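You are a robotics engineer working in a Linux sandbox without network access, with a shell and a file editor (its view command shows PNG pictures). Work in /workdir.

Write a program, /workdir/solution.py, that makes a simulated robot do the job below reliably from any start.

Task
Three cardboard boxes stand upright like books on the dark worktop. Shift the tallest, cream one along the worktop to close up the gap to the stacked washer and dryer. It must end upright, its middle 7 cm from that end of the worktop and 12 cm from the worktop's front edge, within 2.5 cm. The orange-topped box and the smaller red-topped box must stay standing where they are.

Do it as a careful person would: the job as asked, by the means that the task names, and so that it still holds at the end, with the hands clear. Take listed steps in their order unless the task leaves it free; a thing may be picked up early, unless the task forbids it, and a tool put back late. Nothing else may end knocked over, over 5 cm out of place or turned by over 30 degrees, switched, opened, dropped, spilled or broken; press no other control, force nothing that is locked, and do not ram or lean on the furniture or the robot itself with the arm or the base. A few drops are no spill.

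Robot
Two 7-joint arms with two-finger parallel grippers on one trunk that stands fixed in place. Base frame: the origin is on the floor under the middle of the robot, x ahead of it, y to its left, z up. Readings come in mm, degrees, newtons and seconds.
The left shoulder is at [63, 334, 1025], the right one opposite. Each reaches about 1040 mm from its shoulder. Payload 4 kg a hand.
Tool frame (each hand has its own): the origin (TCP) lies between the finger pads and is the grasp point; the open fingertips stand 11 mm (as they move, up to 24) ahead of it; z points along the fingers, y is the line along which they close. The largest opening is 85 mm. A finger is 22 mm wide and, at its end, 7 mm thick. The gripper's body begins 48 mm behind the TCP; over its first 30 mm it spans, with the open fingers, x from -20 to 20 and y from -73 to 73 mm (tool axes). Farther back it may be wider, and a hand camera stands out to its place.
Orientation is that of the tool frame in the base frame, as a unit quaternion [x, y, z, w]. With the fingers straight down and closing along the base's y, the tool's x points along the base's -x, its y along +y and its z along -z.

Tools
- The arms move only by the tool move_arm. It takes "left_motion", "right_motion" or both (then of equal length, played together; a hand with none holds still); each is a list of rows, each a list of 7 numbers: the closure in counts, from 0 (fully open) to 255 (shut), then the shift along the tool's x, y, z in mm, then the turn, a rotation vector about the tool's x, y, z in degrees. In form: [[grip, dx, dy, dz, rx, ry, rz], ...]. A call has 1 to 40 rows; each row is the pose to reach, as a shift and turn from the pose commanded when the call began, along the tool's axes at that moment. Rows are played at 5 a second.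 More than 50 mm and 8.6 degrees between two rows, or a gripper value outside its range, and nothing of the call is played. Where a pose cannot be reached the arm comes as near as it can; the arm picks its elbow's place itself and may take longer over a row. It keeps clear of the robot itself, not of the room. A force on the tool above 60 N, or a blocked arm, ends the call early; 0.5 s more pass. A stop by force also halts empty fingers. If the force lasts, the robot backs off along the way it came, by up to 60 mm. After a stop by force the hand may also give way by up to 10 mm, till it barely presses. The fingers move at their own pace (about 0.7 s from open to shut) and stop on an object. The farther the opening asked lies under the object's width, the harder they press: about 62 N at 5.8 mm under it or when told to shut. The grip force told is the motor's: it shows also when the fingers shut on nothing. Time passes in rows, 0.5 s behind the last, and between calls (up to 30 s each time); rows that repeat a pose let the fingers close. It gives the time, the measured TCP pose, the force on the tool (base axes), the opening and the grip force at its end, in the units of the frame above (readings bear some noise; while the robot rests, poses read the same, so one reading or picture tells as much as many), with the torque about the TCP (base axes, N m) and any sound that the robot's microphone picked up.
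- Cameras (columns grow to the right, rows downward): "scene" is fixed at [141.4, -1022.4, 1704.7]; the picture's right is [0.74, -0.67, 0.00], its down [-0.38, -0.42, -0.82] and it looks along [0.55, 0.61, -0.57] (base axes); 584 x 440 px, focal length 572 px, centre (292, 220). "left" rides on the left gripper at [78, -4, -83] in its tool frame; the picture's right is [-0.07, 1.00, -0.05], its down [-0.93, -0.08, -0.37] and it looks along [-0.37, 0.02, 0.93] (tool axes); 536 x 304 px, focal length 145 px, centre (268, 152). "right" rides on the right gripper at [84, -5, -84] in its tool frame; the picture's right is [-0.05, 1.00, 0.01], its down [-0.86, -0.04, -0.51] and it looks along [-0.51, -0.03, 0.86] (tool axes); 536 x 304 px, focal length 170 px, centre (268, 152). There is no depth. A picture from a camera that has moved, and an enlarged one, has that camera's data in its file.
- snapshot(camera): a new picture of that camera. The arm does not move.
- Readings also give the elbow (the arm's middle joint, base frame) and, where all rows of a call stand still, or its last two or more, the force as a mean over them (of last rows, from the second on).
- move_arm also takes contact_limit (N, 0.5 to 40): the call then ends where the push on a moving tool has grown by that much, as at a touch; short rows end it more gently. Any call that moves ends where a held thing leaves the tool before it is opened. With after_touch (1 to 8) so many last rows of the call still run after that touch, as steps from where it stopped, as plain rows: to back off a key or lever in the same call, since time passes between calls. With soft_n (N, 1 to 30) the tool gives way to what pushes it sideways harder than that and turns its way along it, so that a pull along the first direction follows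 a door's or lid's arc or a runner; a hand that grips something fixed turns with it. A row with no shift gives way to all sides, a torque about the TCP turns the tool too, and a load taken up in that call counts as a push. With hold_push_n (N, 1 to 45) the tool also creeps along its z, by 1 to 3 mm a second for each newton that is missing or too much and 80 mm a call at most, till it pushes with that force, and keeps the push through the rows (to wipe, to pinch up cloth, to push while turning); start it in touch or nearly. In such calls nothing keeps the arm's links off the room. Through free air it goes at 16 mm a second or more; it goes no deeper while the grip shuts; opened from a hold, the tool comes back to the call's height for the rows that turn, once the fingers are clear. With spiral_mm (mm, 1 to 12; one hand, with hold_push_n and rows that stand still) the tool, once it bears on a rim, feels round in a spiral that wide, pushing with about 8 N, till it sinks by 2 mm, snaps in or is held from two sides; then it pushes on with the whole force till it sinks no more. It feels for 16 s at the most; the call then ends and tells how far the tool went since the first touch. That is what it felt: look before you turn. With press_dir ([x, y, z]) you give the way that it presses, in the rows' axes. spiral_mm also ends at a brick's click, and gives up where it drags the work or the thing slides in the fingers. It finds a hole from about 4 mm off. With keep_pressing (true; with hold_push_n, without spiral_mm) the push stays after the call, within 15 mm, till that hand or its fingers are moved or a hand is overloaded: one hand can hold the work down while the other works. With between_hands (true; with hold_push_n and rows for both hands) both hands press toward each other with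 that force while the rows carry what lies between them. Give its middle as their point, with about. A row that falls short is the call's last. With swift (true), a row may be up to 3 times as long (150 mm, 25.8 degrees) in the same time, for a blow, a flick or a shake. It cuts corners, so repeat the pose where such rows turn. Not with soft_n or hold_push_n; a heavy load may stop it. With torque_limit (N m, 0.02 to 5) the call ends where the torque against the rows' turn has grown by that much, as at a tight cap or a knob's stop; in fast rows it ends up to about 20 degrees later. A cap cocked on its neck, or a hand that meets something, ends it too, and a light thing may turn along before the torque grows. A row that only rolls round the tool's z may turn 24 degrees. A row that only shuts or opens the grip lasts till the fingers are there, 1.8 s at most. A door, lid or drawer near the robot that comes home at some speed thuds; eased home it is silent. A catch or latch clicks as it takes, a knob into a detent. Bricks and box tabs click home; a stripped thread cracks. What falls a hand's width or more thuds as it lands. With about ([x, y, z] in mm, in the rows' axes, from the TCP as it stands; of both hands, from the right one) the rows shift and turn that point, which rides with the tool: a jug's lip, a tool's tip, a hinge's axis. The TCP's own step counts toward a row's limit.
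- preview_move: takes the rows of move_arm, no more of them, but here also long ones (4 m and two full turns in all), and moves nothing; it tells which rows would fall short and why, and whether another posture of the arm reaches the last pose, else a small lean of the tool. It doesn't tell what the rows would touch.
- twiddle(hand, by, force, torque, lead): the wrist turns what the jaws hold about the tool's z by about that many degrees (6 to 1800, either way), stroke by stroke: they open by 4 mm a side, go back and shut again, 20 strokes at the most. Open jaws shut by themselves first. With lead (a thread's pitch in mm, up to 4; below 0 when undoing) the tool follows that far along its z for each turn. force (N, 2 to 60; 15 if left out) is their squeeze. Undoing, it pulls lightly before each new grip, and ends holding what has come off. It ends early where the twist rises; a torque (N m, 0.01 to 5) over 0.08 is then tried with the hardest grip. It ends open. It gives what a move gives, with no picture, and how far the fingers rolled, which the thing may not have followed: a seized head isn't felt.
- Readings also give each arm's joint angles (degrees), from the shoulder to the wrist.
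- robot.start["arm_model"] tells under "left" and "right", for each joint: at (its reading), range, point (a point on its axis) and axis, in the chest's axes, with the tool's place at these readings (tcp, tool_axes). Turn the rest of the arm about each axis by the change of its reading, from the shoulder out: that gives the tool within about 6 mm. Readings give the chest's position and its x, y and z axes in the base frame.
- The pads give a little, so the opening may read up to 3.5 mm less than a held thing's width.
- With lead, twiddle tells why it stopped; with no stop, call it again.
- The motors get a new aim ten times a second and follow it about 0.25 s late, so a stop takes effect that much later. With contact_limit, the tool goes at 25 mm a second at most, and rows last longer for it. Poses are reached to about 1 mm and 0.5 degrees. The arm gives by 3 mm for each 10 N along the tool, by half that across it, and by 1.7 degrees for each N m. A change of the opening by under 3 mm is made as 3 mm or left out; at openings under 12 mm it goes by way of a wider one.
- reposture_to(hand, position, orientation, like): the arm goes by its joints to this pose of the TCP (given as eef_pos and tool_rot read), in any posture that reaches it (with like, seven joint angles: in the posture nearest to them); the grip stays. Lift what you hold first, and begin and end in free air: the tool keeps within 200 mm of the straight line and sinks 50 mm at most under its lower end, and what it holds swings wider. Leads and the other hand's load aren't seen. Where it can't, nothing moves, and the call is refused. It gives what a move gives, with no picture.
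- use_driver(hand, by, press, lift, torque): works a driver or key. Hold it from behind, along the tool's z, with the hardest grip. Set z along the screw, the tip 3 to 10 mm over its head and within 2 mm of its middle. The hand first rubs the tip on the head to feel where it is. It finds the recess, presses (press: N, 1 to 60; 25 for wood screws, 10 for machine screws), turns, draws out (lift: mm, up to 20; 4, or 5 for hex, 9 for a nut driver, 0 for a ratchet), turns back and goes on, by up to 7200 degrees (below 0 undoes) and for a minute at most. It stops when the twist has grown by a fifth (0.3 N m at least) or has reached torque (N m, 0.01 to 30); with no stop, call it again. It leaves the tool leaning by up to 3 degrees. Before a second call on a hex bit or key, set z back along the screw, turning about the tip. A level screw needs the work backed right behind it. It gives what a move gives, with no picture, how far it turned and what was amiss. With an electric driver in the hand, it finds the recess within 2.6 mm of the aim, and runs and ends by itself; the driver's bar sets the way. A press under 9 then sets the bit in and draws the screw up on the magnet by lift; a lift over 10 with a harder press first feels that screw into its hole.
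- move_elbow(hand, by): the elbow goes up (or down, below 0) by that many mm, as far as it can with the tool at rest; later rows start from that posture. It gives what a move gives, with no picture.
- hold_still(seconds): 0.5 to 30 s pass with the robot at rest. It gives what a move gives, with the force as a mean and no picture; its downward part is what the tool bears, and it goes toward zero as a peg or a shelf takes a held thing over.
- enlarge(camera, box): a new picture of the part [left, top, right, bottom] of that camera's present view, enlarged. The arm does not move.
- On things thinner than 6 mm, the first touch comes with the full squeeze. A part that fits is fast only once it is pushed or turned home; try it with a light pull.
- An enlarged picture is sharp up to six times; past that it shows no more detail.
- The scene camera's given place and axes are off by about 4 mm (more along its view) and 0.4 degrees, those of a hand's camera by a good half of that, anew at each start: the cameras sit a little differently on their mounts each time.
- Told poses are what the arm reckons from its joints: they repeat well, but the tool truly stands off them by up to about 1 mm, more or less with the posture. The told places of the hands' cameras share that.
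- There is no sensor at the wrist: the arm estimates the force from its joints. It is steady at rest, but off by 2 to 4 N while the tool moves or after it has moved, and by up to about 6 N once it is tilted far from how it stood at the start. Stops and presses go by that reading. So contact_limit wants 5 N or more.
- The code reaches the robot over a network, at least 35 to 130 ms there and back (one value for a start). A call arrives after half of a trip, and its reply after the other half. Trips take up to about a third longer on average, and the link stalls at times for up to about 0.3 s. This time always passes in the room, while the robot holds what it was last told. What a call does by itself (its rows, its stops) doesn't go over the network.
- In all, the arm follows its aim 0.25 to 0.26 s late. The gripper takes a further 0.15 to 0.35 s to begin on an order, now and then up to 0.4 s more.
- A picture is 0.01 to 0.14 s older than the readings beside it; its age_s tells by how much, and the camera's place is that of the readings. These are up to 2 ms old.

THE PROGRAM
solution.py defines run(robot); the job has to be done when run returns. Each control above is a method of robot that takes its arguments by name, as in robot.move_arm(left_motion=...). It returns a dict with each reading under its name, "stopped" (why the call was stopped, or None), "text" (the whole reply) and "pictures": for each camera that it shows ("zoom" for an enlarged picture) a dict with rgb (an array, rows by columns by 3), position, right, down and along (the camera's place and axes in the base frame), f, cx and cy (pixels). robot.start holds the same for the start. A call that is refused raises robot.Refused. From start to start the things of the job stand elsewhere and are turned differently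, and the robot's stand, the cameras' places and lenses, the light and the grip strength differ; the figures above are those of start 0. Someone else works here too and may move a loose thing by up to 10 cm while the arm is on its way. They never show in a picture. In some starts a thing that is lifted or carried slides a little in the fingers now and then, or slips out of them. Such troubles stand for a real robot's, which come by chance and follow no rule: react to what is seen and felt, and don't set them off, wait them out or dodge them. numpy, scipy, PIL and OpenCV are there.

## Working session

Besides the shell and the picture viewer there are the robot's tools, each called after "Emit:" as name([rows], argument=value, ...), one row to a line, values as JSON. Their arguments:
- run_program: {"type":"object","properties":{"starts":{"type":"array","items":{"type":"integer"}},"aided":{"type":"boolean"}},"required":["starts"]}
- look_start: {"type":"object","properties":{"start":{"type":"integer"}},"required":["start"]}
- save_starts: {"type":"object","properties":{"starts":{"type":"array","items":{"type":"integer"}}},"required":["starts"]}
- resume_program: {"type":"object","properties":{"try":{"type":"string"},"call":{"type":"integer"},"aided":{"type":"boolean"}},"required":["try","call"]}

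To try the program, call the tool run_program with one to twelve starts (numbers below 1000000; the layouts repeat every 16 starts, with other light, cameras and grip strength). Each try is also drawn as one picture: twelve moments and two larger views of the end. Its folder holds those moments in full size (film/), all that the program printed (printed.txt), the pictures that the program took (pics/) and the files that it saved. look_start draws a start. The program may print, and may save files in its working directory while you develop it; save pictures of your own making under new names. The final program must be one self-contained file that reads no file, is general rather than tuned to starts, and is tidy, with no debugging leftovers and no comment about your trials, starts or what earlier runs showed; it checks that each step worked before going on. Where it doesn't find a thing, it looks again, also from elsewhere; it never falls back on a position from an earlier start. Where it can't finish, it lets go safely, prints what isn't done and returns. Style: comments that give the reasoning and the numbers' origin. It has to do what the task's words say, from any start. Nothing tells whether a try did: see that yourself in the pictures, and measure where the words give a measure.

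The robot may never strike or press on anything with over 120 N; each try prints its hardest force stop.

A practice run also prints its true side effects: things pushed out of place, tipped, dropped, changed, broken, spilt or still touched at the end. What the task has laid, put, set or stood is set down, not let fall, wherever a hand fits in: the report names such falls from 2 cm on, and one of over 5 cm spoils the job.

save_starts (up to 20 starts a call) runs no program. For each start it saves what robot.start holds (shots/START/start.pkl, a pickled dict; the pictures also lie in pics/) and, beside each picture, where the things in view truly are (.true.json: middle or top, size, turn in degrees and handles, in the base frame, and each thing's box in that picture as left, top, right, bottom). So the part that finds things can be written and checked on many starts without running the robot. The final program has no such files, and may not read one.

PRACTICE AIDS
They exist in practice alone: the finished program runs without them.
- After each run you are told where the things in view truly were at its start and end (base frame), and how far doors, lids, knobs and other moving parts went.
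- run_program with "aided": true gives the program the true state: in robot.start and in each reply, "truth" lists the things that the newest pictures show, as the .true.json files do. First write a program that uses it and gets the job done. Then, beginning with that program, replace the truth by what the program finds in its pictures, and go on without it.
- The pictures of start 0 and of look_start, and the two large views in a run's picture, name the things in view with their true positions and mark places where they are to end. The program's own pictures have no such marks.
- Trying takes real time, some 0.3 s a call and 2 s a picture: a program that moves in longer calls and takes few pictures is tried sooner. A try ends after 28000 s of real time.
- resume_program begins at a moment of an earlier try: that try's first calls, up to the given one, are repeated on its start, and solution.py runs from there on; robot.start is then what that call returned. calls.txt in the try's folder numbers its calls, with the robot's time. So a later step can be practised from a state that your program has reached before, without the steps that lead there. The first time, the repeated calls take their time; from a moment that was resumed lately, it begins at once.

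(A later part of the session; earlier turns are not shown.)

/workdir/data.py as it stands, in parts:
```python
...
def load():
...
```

```bash
cd /workdir && sed -n 420,872p dev.py
```

```text
    stayed = fit_box([view], box, others)
    share, edges = box_support([view], stayed, others)
    found = find_box([view], box.kind, worktop, others, known=box)
    global LASTF; LASTF=(round(float(share),2),round(float(edges),1)) #DBG
    if found is not None and box_support([view], found, others)[0] > share + 0.05:
        return found
    if edges < 1.5:
        return found or box
    if (0.75 - share) * edges > 0.7:  # an edge or so may be lost in shade, however few are in sight
        return None
    return stayed if edges > 3.5 else box


# ------------------------------------------------------------------ the route

def rectangle_gap(points, middle, turn, size):
    """Distance from points to a rectangle, below 0 inside; places are complex, depth + 1j * along."""
    local = (points - middle) * np.exp(-1j * np.radians(turn))
    x, y = np.abs(local.real) - size[0] / 2, np.abs(local.imag) - size[1] / 2
    return np.hypot(np.maximum(x, 0), np.maximum(y, 0)) + np.minimum(np.maximum(x, y), 0)


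def clearance(poses, cream, others, worktop):
    """Least gap to anything of the cream box and the hand on it, for poses (depth, along, turn).

    The hand rides above the other boxes, so only the dryer is in its way.
    """
    middle, turn = (poses[..., 0] + 1j * poses[..., 1])[..., None], poses[..., 2:]
    spin = np.exp(1j * np.radians(turn))
    width, thickness, _ = cream.size
    sides = middle + spin * np.array([complex(x * width, y * thickness)
                                      for x in np.linspace(-0.5, 0.5, 4) for y in (-0.5, 0.5)])
    hand = middle + spin * (GRIP_INSET - width / 2 - np.array([30, 80]) + 1j * HAND_HALF_WIDTH)
    gaps = [OVEN_DEPTH - sides.real, DRYER_ALONG - sides.imag, DRYER_ALONG - hand.imag,
            np.maximum(KNOB_DEPTH - sides.real, sides.imag - KNOB_ALONG)]
    for box in others:
        depth, along, its_turn = worktop.pose(box)
        corners = (CORNERS[:4, :2] * box.size[:2]) @ [1, 1j] * np.exp(1j * np.radians(its_turn))
        gaps += [rectangle_gap(sides, complex(depth, along), its_turn, box.size),
                 rectangle_gap(complex(depth, along) + corners, middle, turn, cream.size)]
    return np.concatenate(gaps, -1).min(-1)


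def spare_reach(poses, cream, worktop):
    """How much farther the arm could stretch while it holds the cream box at these poses."""
    pitch = np.radians(GRIP_PITCH)
    behind = cream.size[0] / 2 - GRIP_INSET + WRIST_TO_TCP * np.cos(pitch)
    above = cream.size[2] - GRIP_DROP + WRIST_TO_TCP * np.sin(pitch)
    wrist = worktop.point(poses[..., 0], poses[..., 1], above) - behind * heading(worktop.yaw + poses[..., 2])
    return WRIST_REACH - np.linalg.norm(wrist - SHOULDER, axis=-1)


def plan_route(start, cream, others, worktop):
    """Poses (depth, along, turn), about 5 mm apart, from start to the goal; None if there is no way.

    It is the shortest way on a grid whose steps cost more in a narrow gap, near
    the end of the arm's reach, and where the box's middle nears the front edge.
    """
    steps = np.array([5.0, 5.0, 6.0])
    low = np.minimum([-30, start[1] - 60, -24], np.minimum(start, GOAL - 20))
    high = np.maximum([235, GOAL[1] + 20, 24], start)
    ticks = [g + s * np.arange(np.floor((a - g) / s), np.ceil((b - g) / s) + 1)
             for g, s, a, b in zip(GOAL, steps, low, high)]
    poses = np.stack(np.meshgrid(*ticks, indexing="ij"), -1)
    gap = np.minimum(clearance(poses, cream, others, worktop), LEAST_GAP + 3 * spare_reach(poses, cream, worktop))

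    def unease(room):
        return 40 * np.clip(1 - room / 45, 0, 1.2) ** 3

    cost = (1 + unease(gap) + unease(poses[..., 0] + 5) + 1000 * (gap < LEAST_GAP)).ravel()
    node = np.arange(gap.size).reshape(gap.shape)
    rows, columns, weights = [], [], []
    for move in ((1, 0, 0), (0, 1, 0), (1, 1, 0), (1, -1, 0), (0, 0, 1)):
        a, b = (node[tuple(slice(max(0, s * m), n + min(0, s * m)) for m, n in zip(move, node.shape))].ravel()
                for s in (-1, 1))
        rows.append(a)
        columns.append(b)
        weights.append((cost[a] + cost[b]) / 2 * np.linalg.norm(move * steps))
    graph = csr_matrix((np.concatenate(weights), (np.concatenate(rows), np.concatenate(columns))),
                       shape=(gap.size, gap.size))
    poses, gap = poses.reshape(-1, 3), gap.ravel()
    first = np.argmin(np.linalg.norm((poses - start) / steps, axis=1))
    total, previous = dijkstra(graph, directed=False, indices=first, return_predecessors=True)

    # It ends right on the goal and square to the dryer, unless a box crowds that place.
    miss = np.linalg.norm((poses - GOAL)[:, :2], axis=1)
    chain = [np.argmin(np.where(miss < 16, total + 30 * miss + 15 * np.abs(poses[:, 2]), np.inf))]
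    while chain[-1] != first:
        chain.append(previous[chain[-1]])
    if gap[chain].min() < min(LEAST_GAP, gap[first]) - 2:
        return None
    route = np.vstack([start] * 4 + [poses[chain[::-1]]] + [poses[chain[0]]] * 4)
    return gaussian_filter1d(route, 1.5, axis=0, mode="nearest")


# -------------------------------------------------------------------- the arm

def tool_axes(yaw, pitch):
    """Fingers pointing along yaw and pitch degrees down, closing level, the camera on top."""
    z = heading(yaw) * np.cos(np.radians(pitch)) - UP * np.sin(np.radians(pitch))
    y = heading(yaw - 90.0)
    return np.stack([np.cross(y, z), y, z], 1)


def tool_yaw(axes):
    return np.degrees(np.arctan2(axes[1, 2], axes[0, 2]))


class Arm:
    """One arm, moved to poses (TCP, tool axes) in the base frame."""

    def __init__(self, robot, side):
        self.robot, self.side = robot, side
        self.reading = robot.start
        self.aim = self.pose  # rows count from the commanded pose, not from the measured one
        self.asked_opening = FULL_OPENING

    @property
    def pose(self):
        return (np.array(self.reading[f"{self.side}_eef_pos"], float),
                Rotation.from_quat(self.reading[f"{self.side}_tool_rot"]).as_matrix())

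    @property
    def opening(self):
        return self.reading[f"{self.side}_gripper_width"]

    @property
    def squeeze(self):
        return self.reading[f"{self.side}_gripper_force"]

    def _arrive(self, reading, aim):
        """Take in a move's readings and tell whether it got there."""
        self.reading = reading
        position, axes = self.pose
        turn = np.degrees(Rotation.from_matrix(axes.T @ aim[1]).magnitude())
        arrived = not reading["stopped"] and np.linalg.norm(position - aim[0]) < 5 and turn < 2.5
        self.aim = aim if arrived else self.pose
        print('   mv',self.side[0],reading['clock'],position,(position-aim[0]).round(1),round(turn,2),'F',reading[self.side+'_force'],'w',self.opening,self.squeeze,np.round(reading[self.side+'_joint angles']),reading['stopped'] or '',[l for l in reading['text'].split('\n') if not l.startswith(('left','right','chest','clock'))] or '') #DBG
        return arrived

    def move(self, poses, **limits):
        """Go through the poses in straight lines; tells whether the last was reached."""
        course = [self.aim]
        for position, axes in poses:
            origin, origin_axes = course[-1]
            turn = Rotation.from_matrix(origin_axes.T @ axes).as_rotvec(degrees=True)
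            # Rows of 35 mm and 7 degrees at most, inside the limits of 50 mm and 8.6 degrees.
            count = 1 + int(max(np.linalg.norm(position - origin) / 35, np.linalg.norm(turn) / 7))
            course += [(origin + t * (position - origin),
                        origin_axes @ Rotation.from_rotvec(t * turn, degrees=True).as_matrix())
                       for t in np.arange(1, count + 1) / count]
        counts = float(np.clip(255 * (1 - self.asked_opening / FULL_OPENING), 0, 255))
        for first in range(1, len(course), 40):
            part, (origin, origin_axes) = course[first:first + 40], self.aim
            rows = [[counts, *((position - origin) @ origin_axes).tolist(),
                     *Rotation.from_matrix(origin_axes.T @ axes).as_rotvec(degrees=True).tolist()]
                    for position, axes in part]
            if not self._arrive(self.robot.move_arm(**{f"{self.side}_motion": rows}, **limits), part[-1]):
                return False
        return True

    def go(self, pose):
        """A move through free air. It is repeated if it falls short, but never after a stop."""
        for _ in range(3):
            if self.move([pose]):
                return
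            if self.reading["stopped"]:
                raise Trouble(f"the {self.side} arm met something ({self.reading['stopped']})")
        raise Trouble(f"the {self.side} arm can't reach {pose[0].round()}")

    def draw_back(self, distance):
        position, axes = self.aim
        self.go((position - distance * axes[:, 2], axes))

    def repose(self, pose, posture):
        """Go to a pose by the joints, in that posture if the robot finds a way to it."""
        goal = dict(hand=self.side, position=pose[0].tolist(),
                    orientation=Rotation.from_matrix(pose[1]).as_quat().tolist())
        try:
            reading = self.robot.reposture_to(**goal, like=posture)
        except self.robot.Refused:
            print('REFUSED posture') #DBG
            reading = self.robot.reposture_to(**goal)
        if not self._arrive(reading, pose):
            raise Trouble(f"the {self.side} arm did not reach its working posture")

    def lower_elbow(self, height):
        excess = self.reading[f"{self.side}_elbow"][2] - height
        if excess > 20:
            with suppress(self.robot.Refused):  # the job can be done without, only less smoothly
                self._arrive(self.robot.move_elbow(hand=self.side, by=-excess), self.aim)

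    def set_opening(self, opening):
        """A brush of the closing fingers may end the call and halt them; they are then told again."""
        self.asked_opening = opening
        for _ in range(3):
            if self.move([self.aim] * 3):
                return

    def view(self):
        picture = self.robot.snapshot(camera=self.side)["pictures"][self.side]
        return View(picture, (*self.pose, self.opening))

    def looking(self, eye, yaw, pitch):
        """The pose that puts the hand's camera at eye, looking along yaw and pitch degrees down."""
        camera = self.robot.start["pictures"][self.side]
        start_axes = Rotation.from_quat(self.robot.start[f"{self.side}_tool_rot"]).as_matrix()
        mount = (np.asarray(camera["position"]) - self.robot.start[f"{self.side}_eef_pos"]) @ start_axes
        along = np.asarray(camera["along"]) @ start_axes
        axes = tool_axes(yaw, pitch - np.degrees(np.arctan2(-along[0], along[2])))
        return np.asarray(eye, float) - axes @ mount, axes


# -------------------------------------------------------------------- the job

class Job:
    """What is known of the things, and the steps of the job."""

    def __init__(self, robot):
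        self.robot = robot
        self.arm = Arm(robot, "right")  # the left one would have to reach round the dryer
        self.worktop = None
        self.boxes = {}
        self.box_missing = True
        self.missed_at = {}  # for each box, where it was last looked for in vain
        self.at_box = False  # whether the hand has gone in to the cream box
        self.hold = None  # of the last grip: the box's middle ahead of the TCP, and the TCP's height

    @property
    def cream(self):
        return self.boxes["cream"]

    def others(self, kind="cream"):
        return [box for box in self.boxes.values() if box.kind != kind]

    def do(self):
        Arm(self.robot, "left").go((LEFT_PARK, tool_axes(240.0, 90.0)))  # swung out about its shoulder
        self.arm.repose((READY, tool_axes(0.0, 35.0)), READY_POSTURE)
        for go in range(10):
            if self.box_missing:
                self.survey()
            if not self.face_box():
                continue
            depth, along, _ = self.worktop.pose(self.cream)
            # Each go asks a little less, in case a neighbour keeps the box off the very spot.
            if np.hypot(depth - GOAL[0], along - GOAL[1]) < min(NEAR_ENOUGH + 2 * go, TOLERANCE - 5):
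                print(f"Done: the cream box stands {-along:.0f} mm from the worktop's end "
                      f"and {depth:.0f} mm from its front edge.")
                return
            if self.take_hold():
                self.slide()
            self.let_go()
        raise Trouble("it was not seen at its place after ten goes")

    def survey(self):
        """Find the three boxes and the worktop's corner, from other places if need be."""
        for x, z, pitch, stations in SURVEYS:
            views = []
            for y in stations:
                self.arm.go(self.arm.looking([x, y, z], 0.0, pitch))
                views.append(self.arm.view())
            rough = self.worktop or measure_worktop(views, SEARCH_MIDDLE, 140, 12)
            if rough is None:
                continue
            self.boxes = {}
            for kind in NOMINAL_SIZE:  # the tallest first, as it may hide parts of the others
                box = find_box(views, kind, rough, self.others(kind))
                print('find',box,LAST) #DBG
                if box is not None:
                    self.boxes[kind] = box
            if len(self.boxes) == len(NOMINAL_SIZE):
                self.worktop = self.worktop or self.measure_corner(rough)
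                print('rough',rough,'fine',self.worktop) #DBG
                if self.worktop is not None:
                    self.box_missing = False
                    return
        raise Trouble("the worktop's corner and the three boxes were not all found")

    def measure_corner(self, rough):
        """Look down on the corner from three places and take the median; None if it never shows."""
        # From the front the slab's lower edge was seen, which seems 2 cm nearer than the upper.
        corner = rough.point(20, 0)
        corner[2] = np.median([box.foot[2] for box in self.boxes.values()])  # their feet tell its height
        guess = Worktop(corner, rough.yaw)
        frames = []
        # From 2 dm off or more, the dryer's pale side shows behind the rim, not the dark slot between them.
        for along in (-200, -235, -270):
            self.arm.go(self.arm.looking(guess.point(0, along, 415), guess.yaw + 10, 82))
            frame = measure_worktop([self.arm.view()], guess, 30, 3, self.boxes.values())
            print('corner',frame) #DBG
            if frame is not None:
                frames.append(frame)
        if not frames:
            return None
        return Worktop(np.median([f.corner for f in frames], 0), np.median([f.yaw for f in frames]))

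    def look(self, kinds=tuple(NOMINAL_SIZE)):
        """Bring these boxes up to date from a new picture; gives that, or None if one is missing.

        A neighbour that was missed before, and that the survey then found unmoved,
        only shows badly from here.
        """
        view = self.arm.view()
        for kind in kinds:
            expected = self.boxes[kind]
            box = follow_box(view, expected, self.worktop, self.others(kind))
            print('   look',kind,box and (box.foot.round(1),round(float(box.yaw),1)),LASTF) #DBG
            if box is not None:
                self.boxes[kind] = box
            elif kind == "cream" or np.linalg.norm(self.missed_at.get(kind, np.inf) - expected.foot) > 15:
                self.box_missing, self.missed_at[kind] = True, expected.foot
                return None
        return view

    def grip_pose(self, back=0.0):
        """The hand on the cream box's upper front corner, or that far short of it.

        Next to the dryer it comes askew if it must, by up to the 25 degrees that the
        open fingers leave room for; they turn the box as they close.
        """
        width, _, height = self.cream.size
        yaw = half_turn(self.cream.yaw)
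        point = self.cream.foot + heading(yaw) * (GRIP_INSET - width / 2) + UP * (height - GRIP_DROP)
        depth, along = self.worktop.place(point)
        room = DRYER_ALONG - LEAST_GAP - HAND_HALF_WIDTH - along
        least_yaw = self.worktop.yaw - np.degrees(np.arctan2(room, max(depth - DRYER_DEPTH, 1)))
        axes = tool_axes(np.clip(least_yaw, yaw, yaw + 25), GRIP_PITCH)
        return point - back * axes[:, 2], axes

    def face_box(self):
        """Stand before the cream box, following it if it is moved; False if a box is lost."""
        for _ in range(4):
            self.arm.go(self.grip_pose(STAND_OFF))
            self.arm.lower_elbow(ELBOW_HEIGHT)
            if self.look() is None:
                return False
            if np.linalg.norm(self.grip_pose(STAND_OFF)[0] - self.arm.aim[0]) < 25:
                return True
        return False

    def take_hold(self):
        """Grip the box, with a look just short of it and one more before the fingers shut."""
        self.at_box = True
        for back, leeway in ((LAST_LOOK, 15), (0, 8)):
            if not self.arm.move([self.grip_pose(LAST_LOOK), self.grip_pose(back)], contact_limit=TOUCH):
                return False
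            if self.look() is None or np.linalg.norm(self.grip_pose(back)[0] - self.arm.aim[0]) > leeway:
                return False
        thickness = self.cream.size[1]
        for _ in range(3):
            # In the smallest steps that the jaws make, so as to press the carton no harder than need be.
            for opening in thickness + np.array([5, -3, -6.5, -10]):
                self.arm.set_opening(opening)
                if self.arm.squeeze > SQUEEZE:
                    break
            if self.arm.opening < thickness + 3:
                break
            # Held too wide: the finger links have met the box's corner. Draw back a little.
            self.arm.set_opening(thickness + 26)
            self.arm.draw_back(6)
        position, axes = self.arm.aim
        self.hold = (self.cream.foot - position) @ heading(tool_yaw(axes)), position[2] - self.worktop.corner[2]
        return self.holding()

    def holding(self):
        """The pads give by up to 3.5 mm, and the thickness is known to about 2 mm."""
        return self.arm.squeeze > SQUEEZE / 2 and -6 < self.arm.opening - self.cream.size[1] < 3

    def hand_pose(self, depth, along, turn):
        """Where the hand must be to skim the held box over this place."""
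        ahead, height = self.hold
        yaw = self.worktop.yaw + turn
        return self.worktop.point(depth, along, height + SKIM) - ahead * heading(yaw), tool_axes(yaw, GRIP_PITCH)

    def follow_hand(self):
        """Put the held box where the hand has it, centred between the pads; gives its pose."""
        position, axes = self.arm.aim
        yaw = tool_yaw(axes)
        x, y, _ = position + self.hold[0] * heading(yaw)
        self.boxes["cream"] = replace(self.cream, foot=np.array([x, y, self.cream.foot[2]]), yaw=yaw)
        return np.array([*self.worktop.place(self.cream.foot), yaw - self.worktop.yaw])

    def seat(self):
        """How far the held box is seen off where the hand has it, in tool axes; None if a box is missing."""
        view = self.look(("orange", "red"))
        if view is None:
            return None
        seen = fit_box([view], self.cream)
        print('   inhand',((seen.foot-self.cream.foot)@np.stack([heading(seen.yaw),heading(seen.yaw+90)],1)).round(1),np.round(box_support([view],seen),2).tolist()) #DBG
        if box_support([view], seen)[0] < 0.4:  # against the pale floor, half its outline may not show
            return None
        return (seen.foot - self.cream.foot) @ self.arm.aim[1]

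    def slide(self):
        """Slide the held box toward the goal in short legs, looking and planning anew after each.

        It ends early at a touch, at a slip or when a box is missing.
        """
        passed = [self.follow_hand()]
        first_seat = seat = self.seat()
        for _ in range(30):
            if seat is None or np.linalg.norm(seat - first_seat) > LEAST_GAP:
                break
            route = plan_route(passed[-1], self.cream, self.others(), self.worktop)
            if route is None:
                self.stand_box(passed)
                raise Trouble("there is no clear way along the worktop")
            last_leg = len(route) <= LEG + 6
            leg = route if last_leg else route[:LEG]
            print('leg',leg[0].round(1),leg[-1].round(1),'gap',clearance(route,self.cream,self.others(),self.worktop).min().round(1),'depth',route[:,0].min().round(),route[:,0].max().round()) #DBG
            leg = leg[(len(leg) - 1) % 2::2]  # every other step is fine enough
            arrived = self.arm.move([self.hand_pose(*pose) for pose in leg], contact_limit=TOUCH)
            here = self.follow_hand()
            passed += [*leg[:np.argmin(np.linalg.norm(leg - here, axis=1))], here]
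            if last_leg or not arrived or not self.holding():
                break
            seat = self.seat()
        self.stand_box(passed)

    def stand_box(self, passed):
        """Give the held box's weight back to the worktop, at the last of these places where it will stand."""
        if not self.holding():
            return
        safe = max((i for i, pose in enumerate(passed) if pose[0] >= SAFE_DEPTH), default=0)
        way_back = passed[safe:-1][::-1]
        if not self.arm.move([self.hand_pose(*pose) for pose in way_back], contact_limit=TOUCH):
            print("The cream box was stopped on its way back from the worktop's edge.")
        position, axes = self.hand_pose(*self.follow_hand())
        # The extra millimetre makes up for the arm's inaccuracy.
        self.arm.move([(position - (SKIM + 1) * UP, axes)], contact_limit=TOUCH / 2)

    def let_go(self):
        """Open the fingers and draw them out along their own line."""
        if not self.at_box:
            return
        self.at_box = False
        if self.arm.asked_opening < FULL_OPENING:
            self.arm.set_opening(self.cream.size[1] + 26)
        self.arm.draw_back(LAST_LOOK)
        self.arm.asked_opening = FULL_OPENING
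        self.arm.draw_back(STAND_OFF - LAST_LOOK)


def run(robot):
    job = Job(robot)
    try:
        job.do()
    except (Trouble, robot.Refused) as trouble:
        print(f"Not done: the cream box has not been shifted to the washer, because {trouble}.")
        try:
            job.let_go()
        except (Trouble, robot.Refused) as further:
            print(f"The hand could not be drawn clear either: {further}.")
```

```bash
cd /workdir && grep -v '#DBG' dev.py > solution.py && python -m py_compile solution.py && (python -m pyflakes solution.py 2>&1 | head; true) && grep -n -i -E 'print|open\(|pickle|start [0-9]|trial' solution.py; awk 'length>120' solution.py | wc -l
```

```text
python3.13: No module named pyflakes
248:    trials = [Worktop(guess.corner, guess.yaw + turn) for turn in np.linspace(-yaw_span, yaw_span, 25)]
249:    rims = [find_rim(views, trial.point(-outward[:, None], stretch), boxes) for trial in trials]
252:    front = Worktop(trials[best].point(-outward[edge], 0), trials[best].yaw)
343:        trial = changed(p)
344:        axes = np.stack([heading(trial.yaw), heading(trial.yaw + 90), UP])
345:        gaps = [weight * ((view.project(trial.foot + unit * trial.size @ axes) - pixels) * normal).sum(-1)
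386:    trials = []
394:            trials += [(*foot, yaw, scale, s) for foot, s in zip(feet[share > 0.7], share[share > 0.7])]
395:    if not trials:
398:    trials = np.array(trials)
402:        for part in np.array_split(trials, len(trials) // 4000 + 1)])
407:        best = trials[np.argmax(rank)]
408:        rank[(np.linalg.norm(trials[:, :2] - best[:2], axis=1) < 14)
409:             & (np.abs(half_turn(trials[:, 3] - best[3])) < 20)] = 0
662:                print(f"Done: the cream box stands {-along:.0f} mm from the worktop's end "
836:            print("The cream box was stopped on its way back from the worktop's edge.")
858:        print(f"Not done: the cream box has not been shifted to the washer, because {trouble}.")
862:            print(f"The hand could not be drawn clear either: {further}.")
0
```

Emit:
run_program(starts=[208])

```text
start 208: the program ran to its end; ended at 124 s after 59 calls; force stops 0; side effects: none; picture: runs/014_start208/film.png
truly, at the start (base frame, mm): household box middle [827.0, -385.0, 997.0], turned -23.0 degrees; dark worktop top [792.0, -330.0, 904.0], turned -92.0 degrees; household box middle [840.0, 3.0, 974.0], turned 169.0 degrees; household box middle [717.0, -475.0, 964.0], turned -171.0 degrees; washing machine power button middle [673.0, 264.0, 836.0], slid to -0.0 (shut 0.0, open 3.0); washing machine start button middle [673.0, 264.0, 789.0], slid to -0.0 (shut 0.0, open 3.0)
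truly, at the end (base frame, mm): household box middle [793.0, 128.0, 997.0], turned -2.0 degrees; dark worktop top [792.0, -330.0, 904.0], turned -92.0 degrees; household box middle [840.0, 3.0, 974.0], turned 169.0 degrees; household box middle [717.0, -475.0, 964.0], turned -171.0 degrees; washing machine power button middle [673.0, 264.0, 836.0], slid to -0.0 (shut 0.0, open 3.0); washing machine start button middle [673.0, 264.0, 789.0], slid to -0.0 (shut 0.0, open 3.0); tumble dryer door middle [693.0, 531.0, 1379.0], turned to 0.0 degrees (shut 0.0, open 115.0); mini oven door middle [946.0, -99.0, 1116.0], turned to 0.0 degrees (shut 0.0, open 86.0); tumble dryer condenser door middle [696.0, 643.0, 991.0], turned to 0.0 degrees (shut 0.0, open 110.0)
truly, parts that move: washing machine power button slides from 0 (shut) to 3 (open) mm: -0 at the start, -0 to -0 on the way, -0 at the end; washing machine start button slides from 0 (shut) to 3 (open) mm: -0 at the start, -0 to -0 on the way, -0 at the end; tumble dryer door turns from 0 (shut) to 115 (open) degrees: 0 at the start, 0 to 0 on the way, 0 at the end; tumble dryer condenser door turns from 0 (shut) to 110 (open) degrees: 0 at the start, 0 to 0 on the way, 0 at the end; mini oven door turns from 0 (shut) to 86 (open) degrees: 0 at the start, 0 to 0 on the way, 0 at the end; mini oven temperature dial turns from 0 (shut) to 240 (open) degrees: 0 at the start, 0 to 0 on the way, 0 at the end; mini oven function dial turns from 0 (shut) to 140 (open) degrees: 0 at the start, 0 to 0 on the way, 0 at the end; mini oven timer dial turns from 0 (shut) to 240 (open) degrees: 0 at the start, 0 to 0 on the way, 0 at the end
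Done: the cream box stands 70 mm from the worktop's end and 122 mm from its front edge.
```

View /workdir/runs/014_start208/film.png

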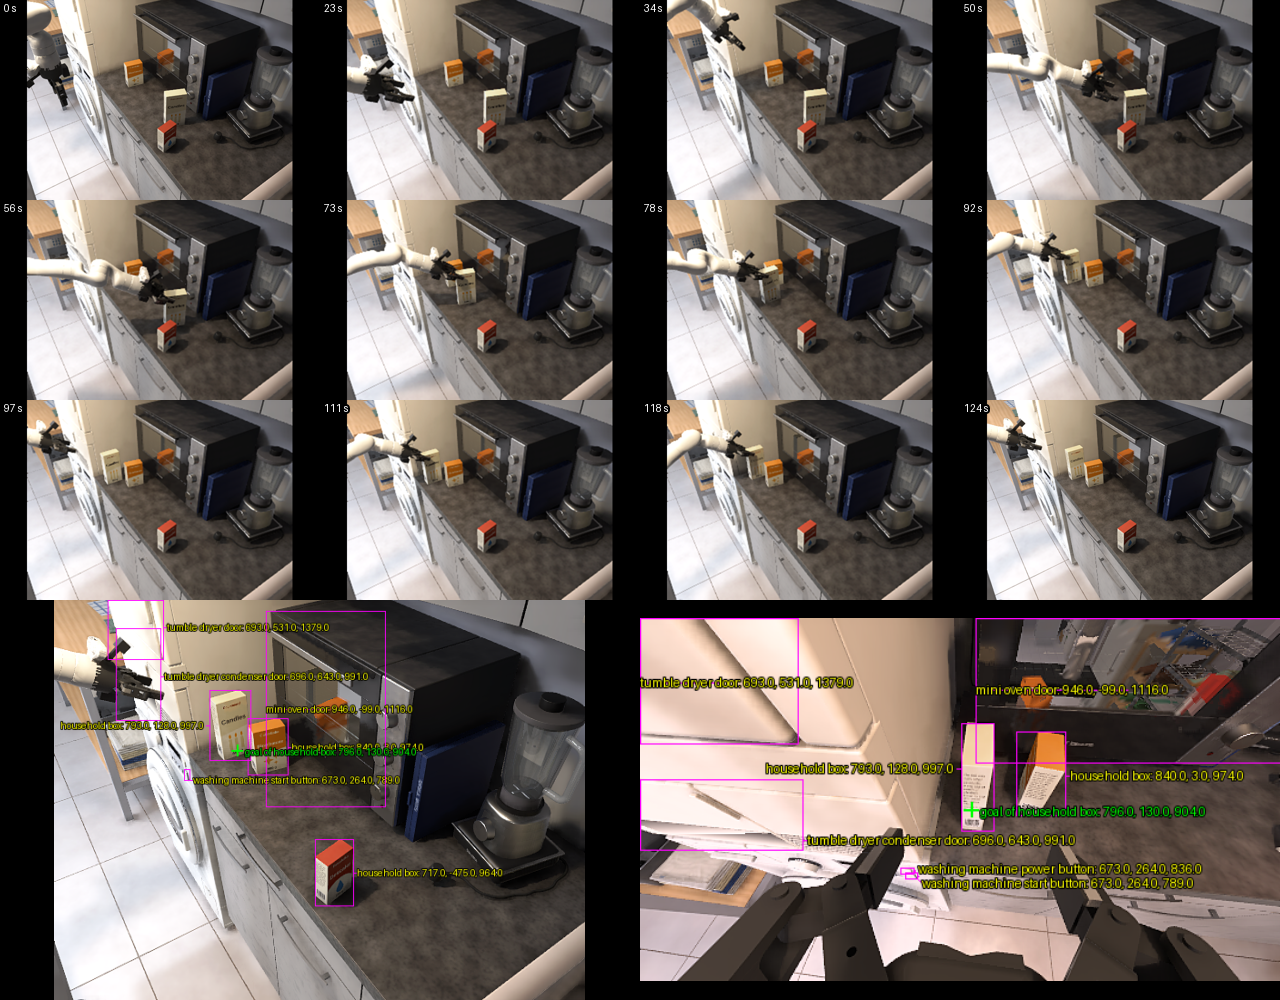

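```bash
cd /workdir && python - <<'E'
import ast,re
src=open('solution.py').read()
t=ast.parse(src)
names=set()
for n in ast.walk(t):
    if isinstance(n,(ast.FunctionDef,ast.ClassDef)): names.add(n.name)
    if isinstance(n,ast.Name) and isinstance(n.ctx,ast.Store): names.add(n.id)
    if isinstance(n,ast.alias): names.add((n.asname or n.name))
    if isinstance(n,ast.Attribute) and isinstance(n.ctx,ast.Store): names.add(n.attr)
for n in sorted(names):
    if len(re.findall(r'\b'+re.escape(n)+r'\b',src))<2: print('once',n)
E
```

```text
(no output)
```

```bash
cd /workdir && ls runs/014_start208 runs/014_start208/pics | head -90 | tr '\n' ' '; echo; cut -c1-170 runs/014_start208/calls.txt | sed -n 20,60p
```

```text
runs/014_start208: calls.txt film film.png pics printed.txt solution.py  runs/014_start208/pics: 000_left.json 000_left.png 000_right.json 000_right.png 000_scene.json 000_scene.png 005_right.json 005_right.png 008_right.json 008_right.png 010_right.json 010_right.png 013_right.json 013_right.png 015_right.json 015_right.png 017_right.json 017_right.png 021_right.json 021_right.png 024_right.json 024_right.png 026_right.json 026_right.png 031_right.json 031_right.png 034_right.json 034_right.png 036_right.json 036_right.png 039_right.json 039_right.png 042_right.json 042_right.png 045_right.json 045_right.png 047_right.json 047_right.png 056_right.json 056_right.png 059_right.json 059_right.png 061_right.json 061_right.png 066_right.json 066_right.png 074_right.json 074_right.png 
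20 53.9 s move_arm
21 54.0 s snapshot
22 56.2 s move_arm
23 58.0 s move_arm
24 59.6 s move_arm
25 59.8 s snapshot
26 64.2 s move_arm
27 64.3 s snapshot
28 68.5 s move_arm
29 68.7 s snapshot
30 72.8 s move_arm
31 72.9 s snapshot
32 78.0 s move_arm
33 78.1 s snapshot
34 83.0 s move_arm
35 83.1 s snapshot
36 87.3 s move_arm
37 87.4 s snapshot
38 92.0 s move_arm
39 92.8 s move_arm
40 94.6 s move_arm
41 95.8 s move_arm
42 97.2 s move_arm
43 98.5 s move_arm
44 98.6 s snapshot
45 104.3 s move_arm
46 104.4 s snapshot
47 108.5 s move_arm
48 108.6 s snapshot
49 110.6 s move_arm
50 112.4 s move_arm
51 114.0 s move_arm
52 114.1 s snapshot
53 117.5 s move_arm
54 118.3 s move_arm
55 120.2 s move_arm
56 121.4 s move_arm
57 122.8 s move_arm
58 123.6 s move_arm
59 123.7 s snapshot
```

```bash
cd /workdir && cat > chk208.py <<'E'
import json,numpy as np,pickle,sys
from PIL import Image
import solution as S
d='runs/014_start208/pics/'
print(open(d+'056_right.json').read()[:600])
ims=[Image.open(d+f'{n:03d}_right.png') for n in (31,42,45,47,56,74)]
W,H=ims[0].size
o=Image.new('RGB',(W*2,H*3))
for i,im in enumerate(ims): o.paste(im,((i%2)*W,(i//2)*H))
o.save('m208.png')
E
python chk208.py
```

```text
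{"position": [529.6, 110.1, 1277.8], "right": [0.0779, -0.9969, -0.0068], "down": [-0.8229, -0.0604, -0.565], "along": [0.5629, 0.0496, -0.8251], "f": 167.5, "cx": 268.0, "cy": 152.0, "age_s": 0.043}
```

View /workdir/m208.png

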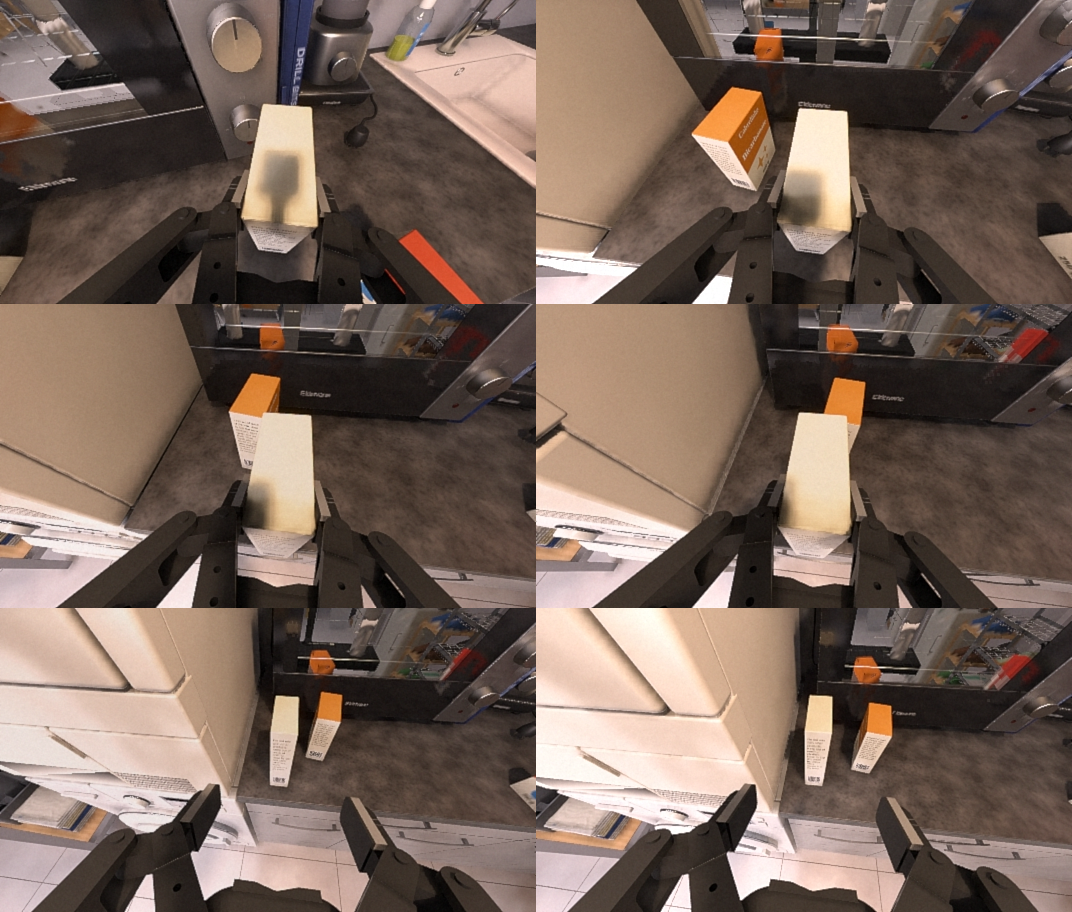

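```bash
cd /workdir && cp solution.py tidy_014.py && cat dbg.py && cat dev.py dbg.py > solution.py
```

```text
_run = run
def run(robot):
    import pickle, io, contextlib
    np.set_printoptions(precision=1, suppress=True, linewidth=200)
    log = []
    def view(self):
        z = self.robot.snapshot(camera=self.side)
        log.append(dict(pic=z['pictures'][self.side], truth=z.get('truth'), r={k: v for k, v in self.reading.items() if k not in ('pictures', 'truth')}))
        print(' VIEW', len(log) - 1, [(t['centre'], t['yaw'], t['tilt']) for t in z.get('truth', []) if t['name'] == 'household box'])
        return View(z['pictures'][self.side], (*self.pose, self.opening))
    Arm.view = view
    out = io.StringIO()
    try:
        with contextlib.redirect_stdout(out): _run(robot)
    finally:
        pickle.dump(log, open('log.pkl', 'wb'))
        open('debug.txt', 'w').write(out.getvalue())
        print(len(log), 'views;', out.getvalue().strip().split('\n')[-1])
```

Emit:
run_program(starts=[208])

```text
start 208: the program ran to its end; ended at 104 s after 46 calls; force stops 0; side effects: none; picture: runs/015_start208/film.png
truly, at the start (base frame, mm): household box middle [827.0, -385.0, 997.0], turned -23.0 degrees; dark worktop top [792.0, -330.0, 904.0], turned -92.0 degrees; household box middle [840.0, 3.0, 974.0], turned 169.0 degrees; household box middle [717.0, -475.0, 964.0], turned -171.0 degrees; washing machine power button middle [673.0, 264.0, 836.0], slid to -0.0 (shut 0.0, open 3.0); washing machine start button middle [673.0, 264.0, 789.0], slid to -0.0 (shut 0.0, open 3.0)
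truly, at the end (base frame, mm): household box middle [792.0, 126.0, 997.0], turned -2.0 degrees; dark worktop top [792.0, -330.0, 904.0], turned -92.0 degrees; household box middle [840.0, 3.0, 974.0], turned 169.0 degrees; household box middle [717.0, -475.0, 964.0], turned -171.0 degrees; washing machine power button middle [673.0, 264.0, 836.0], slid to -0.0 (shut 0.0, open 3.0); washing machine start button middle [673.0, 264.0, 789.0], slid to -0.0 (shut 0.0, open 3.0); tumble dryer door middle [693.0, 531.0, 1379.0], turned to 0.0 degrees (shut 0.0, open 115.0); mini oven door middle [946.0, -99.0, 1116.0], turned to 0.0 degrees (shut 0.0, open 86.0); tumble dryer condenser door middle [696.0, 643.0, 991.0], turned to 0.0 degrees (shut 0.0, open 110.0)
truly, parts that move: washing machine power button slides from 0 (shut) to 3 (open) mm: -0 at the start, -0 to -0 on the way, -0 at the end; washing machine start button slides from 0 (shut) to 3 (open) mm: -0 at the start, -0 to -0 on the way, -0 at the end; tumble dryer door turns from 0 (shut) to 115 (open) degrees: 0 at the start, 0 to 0 on the way, 0 at the end; tumble dryer condenser door turns from 0 (shut) to 110 (open) degrees: 0 at the start, 0 to 0 on the way, 0 at the end; mini oven door turns from 0 (shut) to 86 (open) degrees: 0 at the start, 0 to 0 on the way, 0 at the end; mini oven temperature dial turns from 0 (shut) to 240 (open) degrees: 0 at the start, 0 to 0 on the way, 0 at the end; mini oven function dial turns from 0 (shut) to 140 (open) degrees: 0 at the start, 0 to 0 on the way, 0 at the end; mini oven timer dial turns from 0 (shut) to 240 (open) degrees: 0 at the start, 0 to 0 on the way, 0 at the end
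18 views; Done: the cream box stands 71 mm from the worktop's end and 121 mm from its front edge.
```

```bash
cd /workdir && grep -E 'mv|inhand|leg' runs/015_start208/debug.txt | sed -n '9,$p' | cut -c1-200; python - <<'E'
import json,glob
for f in sorted(glob.glob('/workdir/runs/014_start208/pics/0[3-7]*_right.json')):
    j=json.load(open(f)); print(f[-14:],j['position'],j['along'])
E
```

```text
   mv r 40.8 [ 647.9 -310.7 1170.8] [0.7 0.2 0.1] 0.25 F [2.1, 2.8, 0.2] w 85.3 0.2 [-107.  -26. -100.  100.    4.   20.  -34.]  
   mv r 43.9 [ 647.8 -311.  1170.9] [ 0.6 -0.1  0.2] 0.28 F [2.3, 2.0, -0.4] w 85.3 0.0 [-106.  -44.  -78.  100.  -56.   32.   16.]  
   mv r 50.0 [ 738.  -350.3 1112.3] [-0.1 -0.1 -0.9] 0.38 F [2.6, 1.4, -0.4] w 85.3 0.1 [-126.  -45.  -98.   93.  -67.   24.   25.]  
   mv r 54.2 [ 797.8 -375.6 1075.9] [ 0.6 -0.4  0.2] 0.41 F [3.4, 1.3, 0.4] w 85.3 0.0 [-138.  -50. -106.   86.  -73.   23.   28.]  
   mv r 56.5 [ 797.7 -375.4 1075.8] [ 0.5 -0.2  0.1] 0.25 F [3.4, 1.4, 0.3] w 47.3 0.1 [-138.  -50. -106.   86.  -73.   23.   28.]  
   mv r 58.3 [ 797.6 -375.2 1075.9] [0.4 0.  0.2] 0.2 F [4.7, 1.1, 2.4] w 41.6 15.8 [-138.  -50. -107.   86.  -73.   22.   28.]  
   mv r 60.0 [ 797.5 -375.2 1075.9] [0.3 0.  0.2] 0.24 F [2.7, 2.0, 4.3] w 41.1 41.1 [-138.  -50. -107.   86.  -73.   22.   29.]  
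   inhand [-0.  -1.3] [0.99, 2.78]
leg [ 169.6 -581.2  -21.5] [ 145. -510.  -24.] gap 22.0 depth 35.0 170.0
   mv r 64.5 [ 775.9 -301.3 1077.4] [ 0.5  0.6 -0.3] 0.26 F [3.8, 2.2, -2.8] w 41.1 40.9 [-126.  -58.  -94.   85.  -64.   29.    8.]  
   inhand [ 0.4 -1.1] [0.97, 3.04]
leg [ 145. -510.  -24.] [ 145. -435.  -24.] gap 22.0 depth 35.0 145.0
   mv r 68.8 [ 778.  -226.9 1076.9] [ 0.3  0.1 -0.8] 0.2 F [2.5, 1.9, -3.2] w 41.1 41.2 [-121.  -64.  -88.   79.  -59.   37.   -7.]  
   inhand [ 1.  -1.6] [0.96, 3.04]
leg [ 145. -435.  -24.] [ 144.7 -365.8  -17.1] gap 22.0 depth 35.0 145.0
   mv r 73.1 [ 778.  -159.9 1076.2] [-0.   1.5 -1.5] 0.23 F [3.0, 2.5, -1.7] w 41.1 41.6 [-117.  -63.  -91.   78.  -59.   34.   -4.]  
   inhand [-0.2 -1. ] [0.96, 3.04]
leg [ 144.7 -365.8  -17.1] [  85. -305.    0.] gap 22.0 depth 35.0 145.0
   mv r 78.4 [ 718.5 -108.5 1077.2] [ 0.1 -0.2 -0.5] 0.44 F [2.2, 1.7, -3.0] w 41.1 40.8 [-112.  -42. -113.   94.  -64.   13.   26.]  
   inhand [ 0.7 -1.9] [0.98, 3.04]
leg [  85. -305.    0.] [  35. -230.    0.] gap 22.0 depth 35.0 120.0
   mv r 83.4 [ 670.4  -31.7 1077.5] [-0.4  0.1 -0.2] 0.28 F [3.1, 1.3, -2.5] w 41.1 41.1 [-98. -52. -98.  93. -59.  22.   8.]  
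   inhand [ 0.1 -1.1] [0.79, 3.04]
leg [  35. -230.    0.] [  39.8 -155.     0. ] gap 22.0 depth 35.0 120.0
   mv r 88.5 [ 678.    42.8 1078.4] [ 0.2 -0.2  0.7] 0.28 F [2.7, 0.4, -2.6] w 41.1 41.1 [-98. -61. -92.  80. -55.  33.  -7.]  
   inhand [ 1.4 -2. ] [0.94, 3.24]
leg [  39.8 -155.     0. ] [ 90. -95.   0.] gap 22.0 depth 40.0 120.0
   mv r 93.4 [ 729.8  100.6 1078.7] [-0.  -0.8  1. ] 0.33 F [2.0, 1.7, -2.9] w 41.1 41.7 [-106.  -67.  -90.   61.  -54.   42.  -18.]  
   inhand [ 1.1 -2.3] [0.95, 3.04]
leg [ 90. -95.   0.] [120. -70.   0.] gap 22.0 depth 90.0 120.0
   mv r 96.8 [ 760.6  125.1 1078.5] [ 0.  -0.4  0.8] 0.13 F [2.5, 2.3, -4.0] w 41.1 40.5 [-112.  -70.  -89.   49.  -53.   47.  -25.]  
   mv r 98.3 [ 760.6  125.  1076.1] [ 0.  -0.5  1.4] 0.13 F [2.8, 2.5, -0.9] w 41.1 41.1 [-112.  -70.  -89.   49.  -53.   47.  -25.]  
   mv r 100.2 [ 760.7  124.9 1074.3] [ 0.1 -0.6 -0.4] 0.13 F [2.3, 2.1, -1.0] w 68.4 0.0 [-112.  -70.  -89.   49.  -53.   47.  -25.]  
   mv r 101.4 [ 694.7  126.6 1112. ] [-1.  -0.9 -0.2] 0.18 F [3.0, 0.6, -1.4] w 68.4 0.1 [-103.  -66.  -86.   58.  -51.   48.  -23.]  
   mv r 102.8 [ 595.2  129.9 1170. ] [-0.9 -0.6  0.3] 0.32 F [2.8, 1.8, -0.5] w 85.3 0.0 [-89. -61. -80.  66. -45.  53. -23.]  
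   mv r 103.6 [ 596.3  130.4 1170.3] [ 0.  -0.1 -0.4] 0.27 F [3.8, 1.1, -0.3] w 85.3 0.0 [-90. -61. -80.  65. -45.  54. -24.]  
031_right.json [767.1, -360.7, 1181.6] [0.5466, -0.1618, -0.8216]
034_right.json [745.5, -284.9, 1185.6] [0.5358, -0.1973, -0.8209]
036_right.json [747.9, -210.2, 1185.7] [0.5369, -0.1978, -0.8202]
039_right.json [747.1, -147.7, 1185.6] [0.5604, -0.1345, -0.8173]
042_right.json [684.4, -105.4, 1185.2] [0.5745, 0.0442, -0.8172]
045_right.json [636.5, -29.4, 1185.8] [0.5683, 0.0379, -0.8219]
047_right.json [643.5, 44.8, 1185.7] [0.5663, 0.0337, -0.8235]
056_right.json [529.6, 110.1, 1277.8] [0.5629, 0.0496, -0.8251]
059_right.json [627.1, 104.4, 1220.0] [0.5634, 0.0444, -0.8249]
061_right.json [690.9, 102.5, 1182.1] [0.5635, 0.0438, -0.825]
066_right.json [690.9, 102.1, 1182.8] [0.5625, 0.0459, -0.8255]
074_right.json [564.7, 132.8, 1278.0] [0.5664, 0.0504, -0.8226]
```

```bash
cd /workdir && python - <<'E'
import glob,re
for f in sorted(glob.glob('runs/*/debug.txt')+glob.glob('runs/00[78]*/printed.txt')):
    t=open(f).read()
    sq=[float(m) for m in re.findall(r' w [\d.]+ ([\d.]+) \[',t)]
    if not sq or max(sq)<5: continue
    # squeeze on legs and hand rise
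    legs=re.findall(r'leg .*\n\s+mv r [\d.]+ \[.*?\] \[(.*?)\] [\d.]+ F \[.*?\] w [\d.]+ ([\d.]+)',t)
    ih=[float(m.split()[0]) for m in re.findall(r'inhand \[(.*?)\]',t)]
    print(f.split('/')[1],'max',max(sq),'legs sq',sorted({round(float(s)/5)*5 for _,s in legs}),'rise',max([float(e.split()[2]) for e,_ in legs],default=None),'inhand',(min(ih),max(ih)) if ih else None)
E
```

```text
007_start12 max 84.6 legs sq [] rise None inhand None
007_start14 max 56.3 legs sq [15, 35, 55] rise 2.6 inhand (2.1, 3.1)
008_start11 max 49.3 legs sq [50] rise -1.3 inhand (-0.5, 1.0)
008_start12 max 35.6 legs sq [35] rise 1.9 inhand (-0.4, -0.4)
008_start8 max 40.4 legs sq [40] rise 0.5 inhand (0.2, 1.1)
010_start12 max 32.2 legs sq [30] rise -0.2 inhand (-1.0, 0.0)
011_start32 max 24.1 legs sq [20, 25] rise 0.3 inhand (-0.6, 1.1)
011_start33 max 33.3 legs sq [30] rise 0.8 inhand (-1.2, -0.9)
011_start34 max 43.5 legs sq [40, 45] rise -1.6 inhand (-2.5, -0.5)
011_start37 max 23.6 legs sq [20, 25] rise 0.9 inhand (3.4, 4.9)
011_start39 max 20.6 legs sq [20] rise -1.0 inhand (-0.4, 0.5)
011_start42 max 24.8 legs sq [25] rise -0.9 inhand (-1.0, -0.5)
011_start45 max 27.6 legs sq [25] rise -0.2 inhand (1.1, 1.1)
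011_start47 max 23.2 legs sq [20, 25] rise 1.3 inhand (-0.1, 0.5)
012_start43 max 35.9 legs sq [0, 35] rise -0.3 inhand (-0.1, 0.7)
013_start100 max 26.8 legs sq [25] rise -1.1 inhand (-0.6, 0.9)
013_start101 max 21.8 legs sq [20] rise 0.9 inhand (-0.2, 1.4)
013_start102 max 25.5 legs sq [25] rise -1.4 inhand (-0.1, 1.3)
013_start104 max 24.9 legs sq [25] rise -0.8 inhand (-0.5, 1.2)
013_start105 max 53.5 legs sq [20, 55] rise 1.1 inhand (-8.5, 0.6)
013_start107 max 23.3 legs sq [25] rise -0.3 inhand (-0.6, 0.6)
013_start110 max 43.8 legs sq [35, 45] rise 2.9 inhand (-1.3, -0.4)
013_start99 max 32.4 legs sq [30] rise -1.2 inhand (-0.3, 0.7)
015_start208 max 41.7 legs sq [40] rise 1.0 inhand (-0.2, 1.4)
```

```bash
cd /workdir && cp tidy_014.py solution.py && grep -c DBG solution.py
```

```text
0
```

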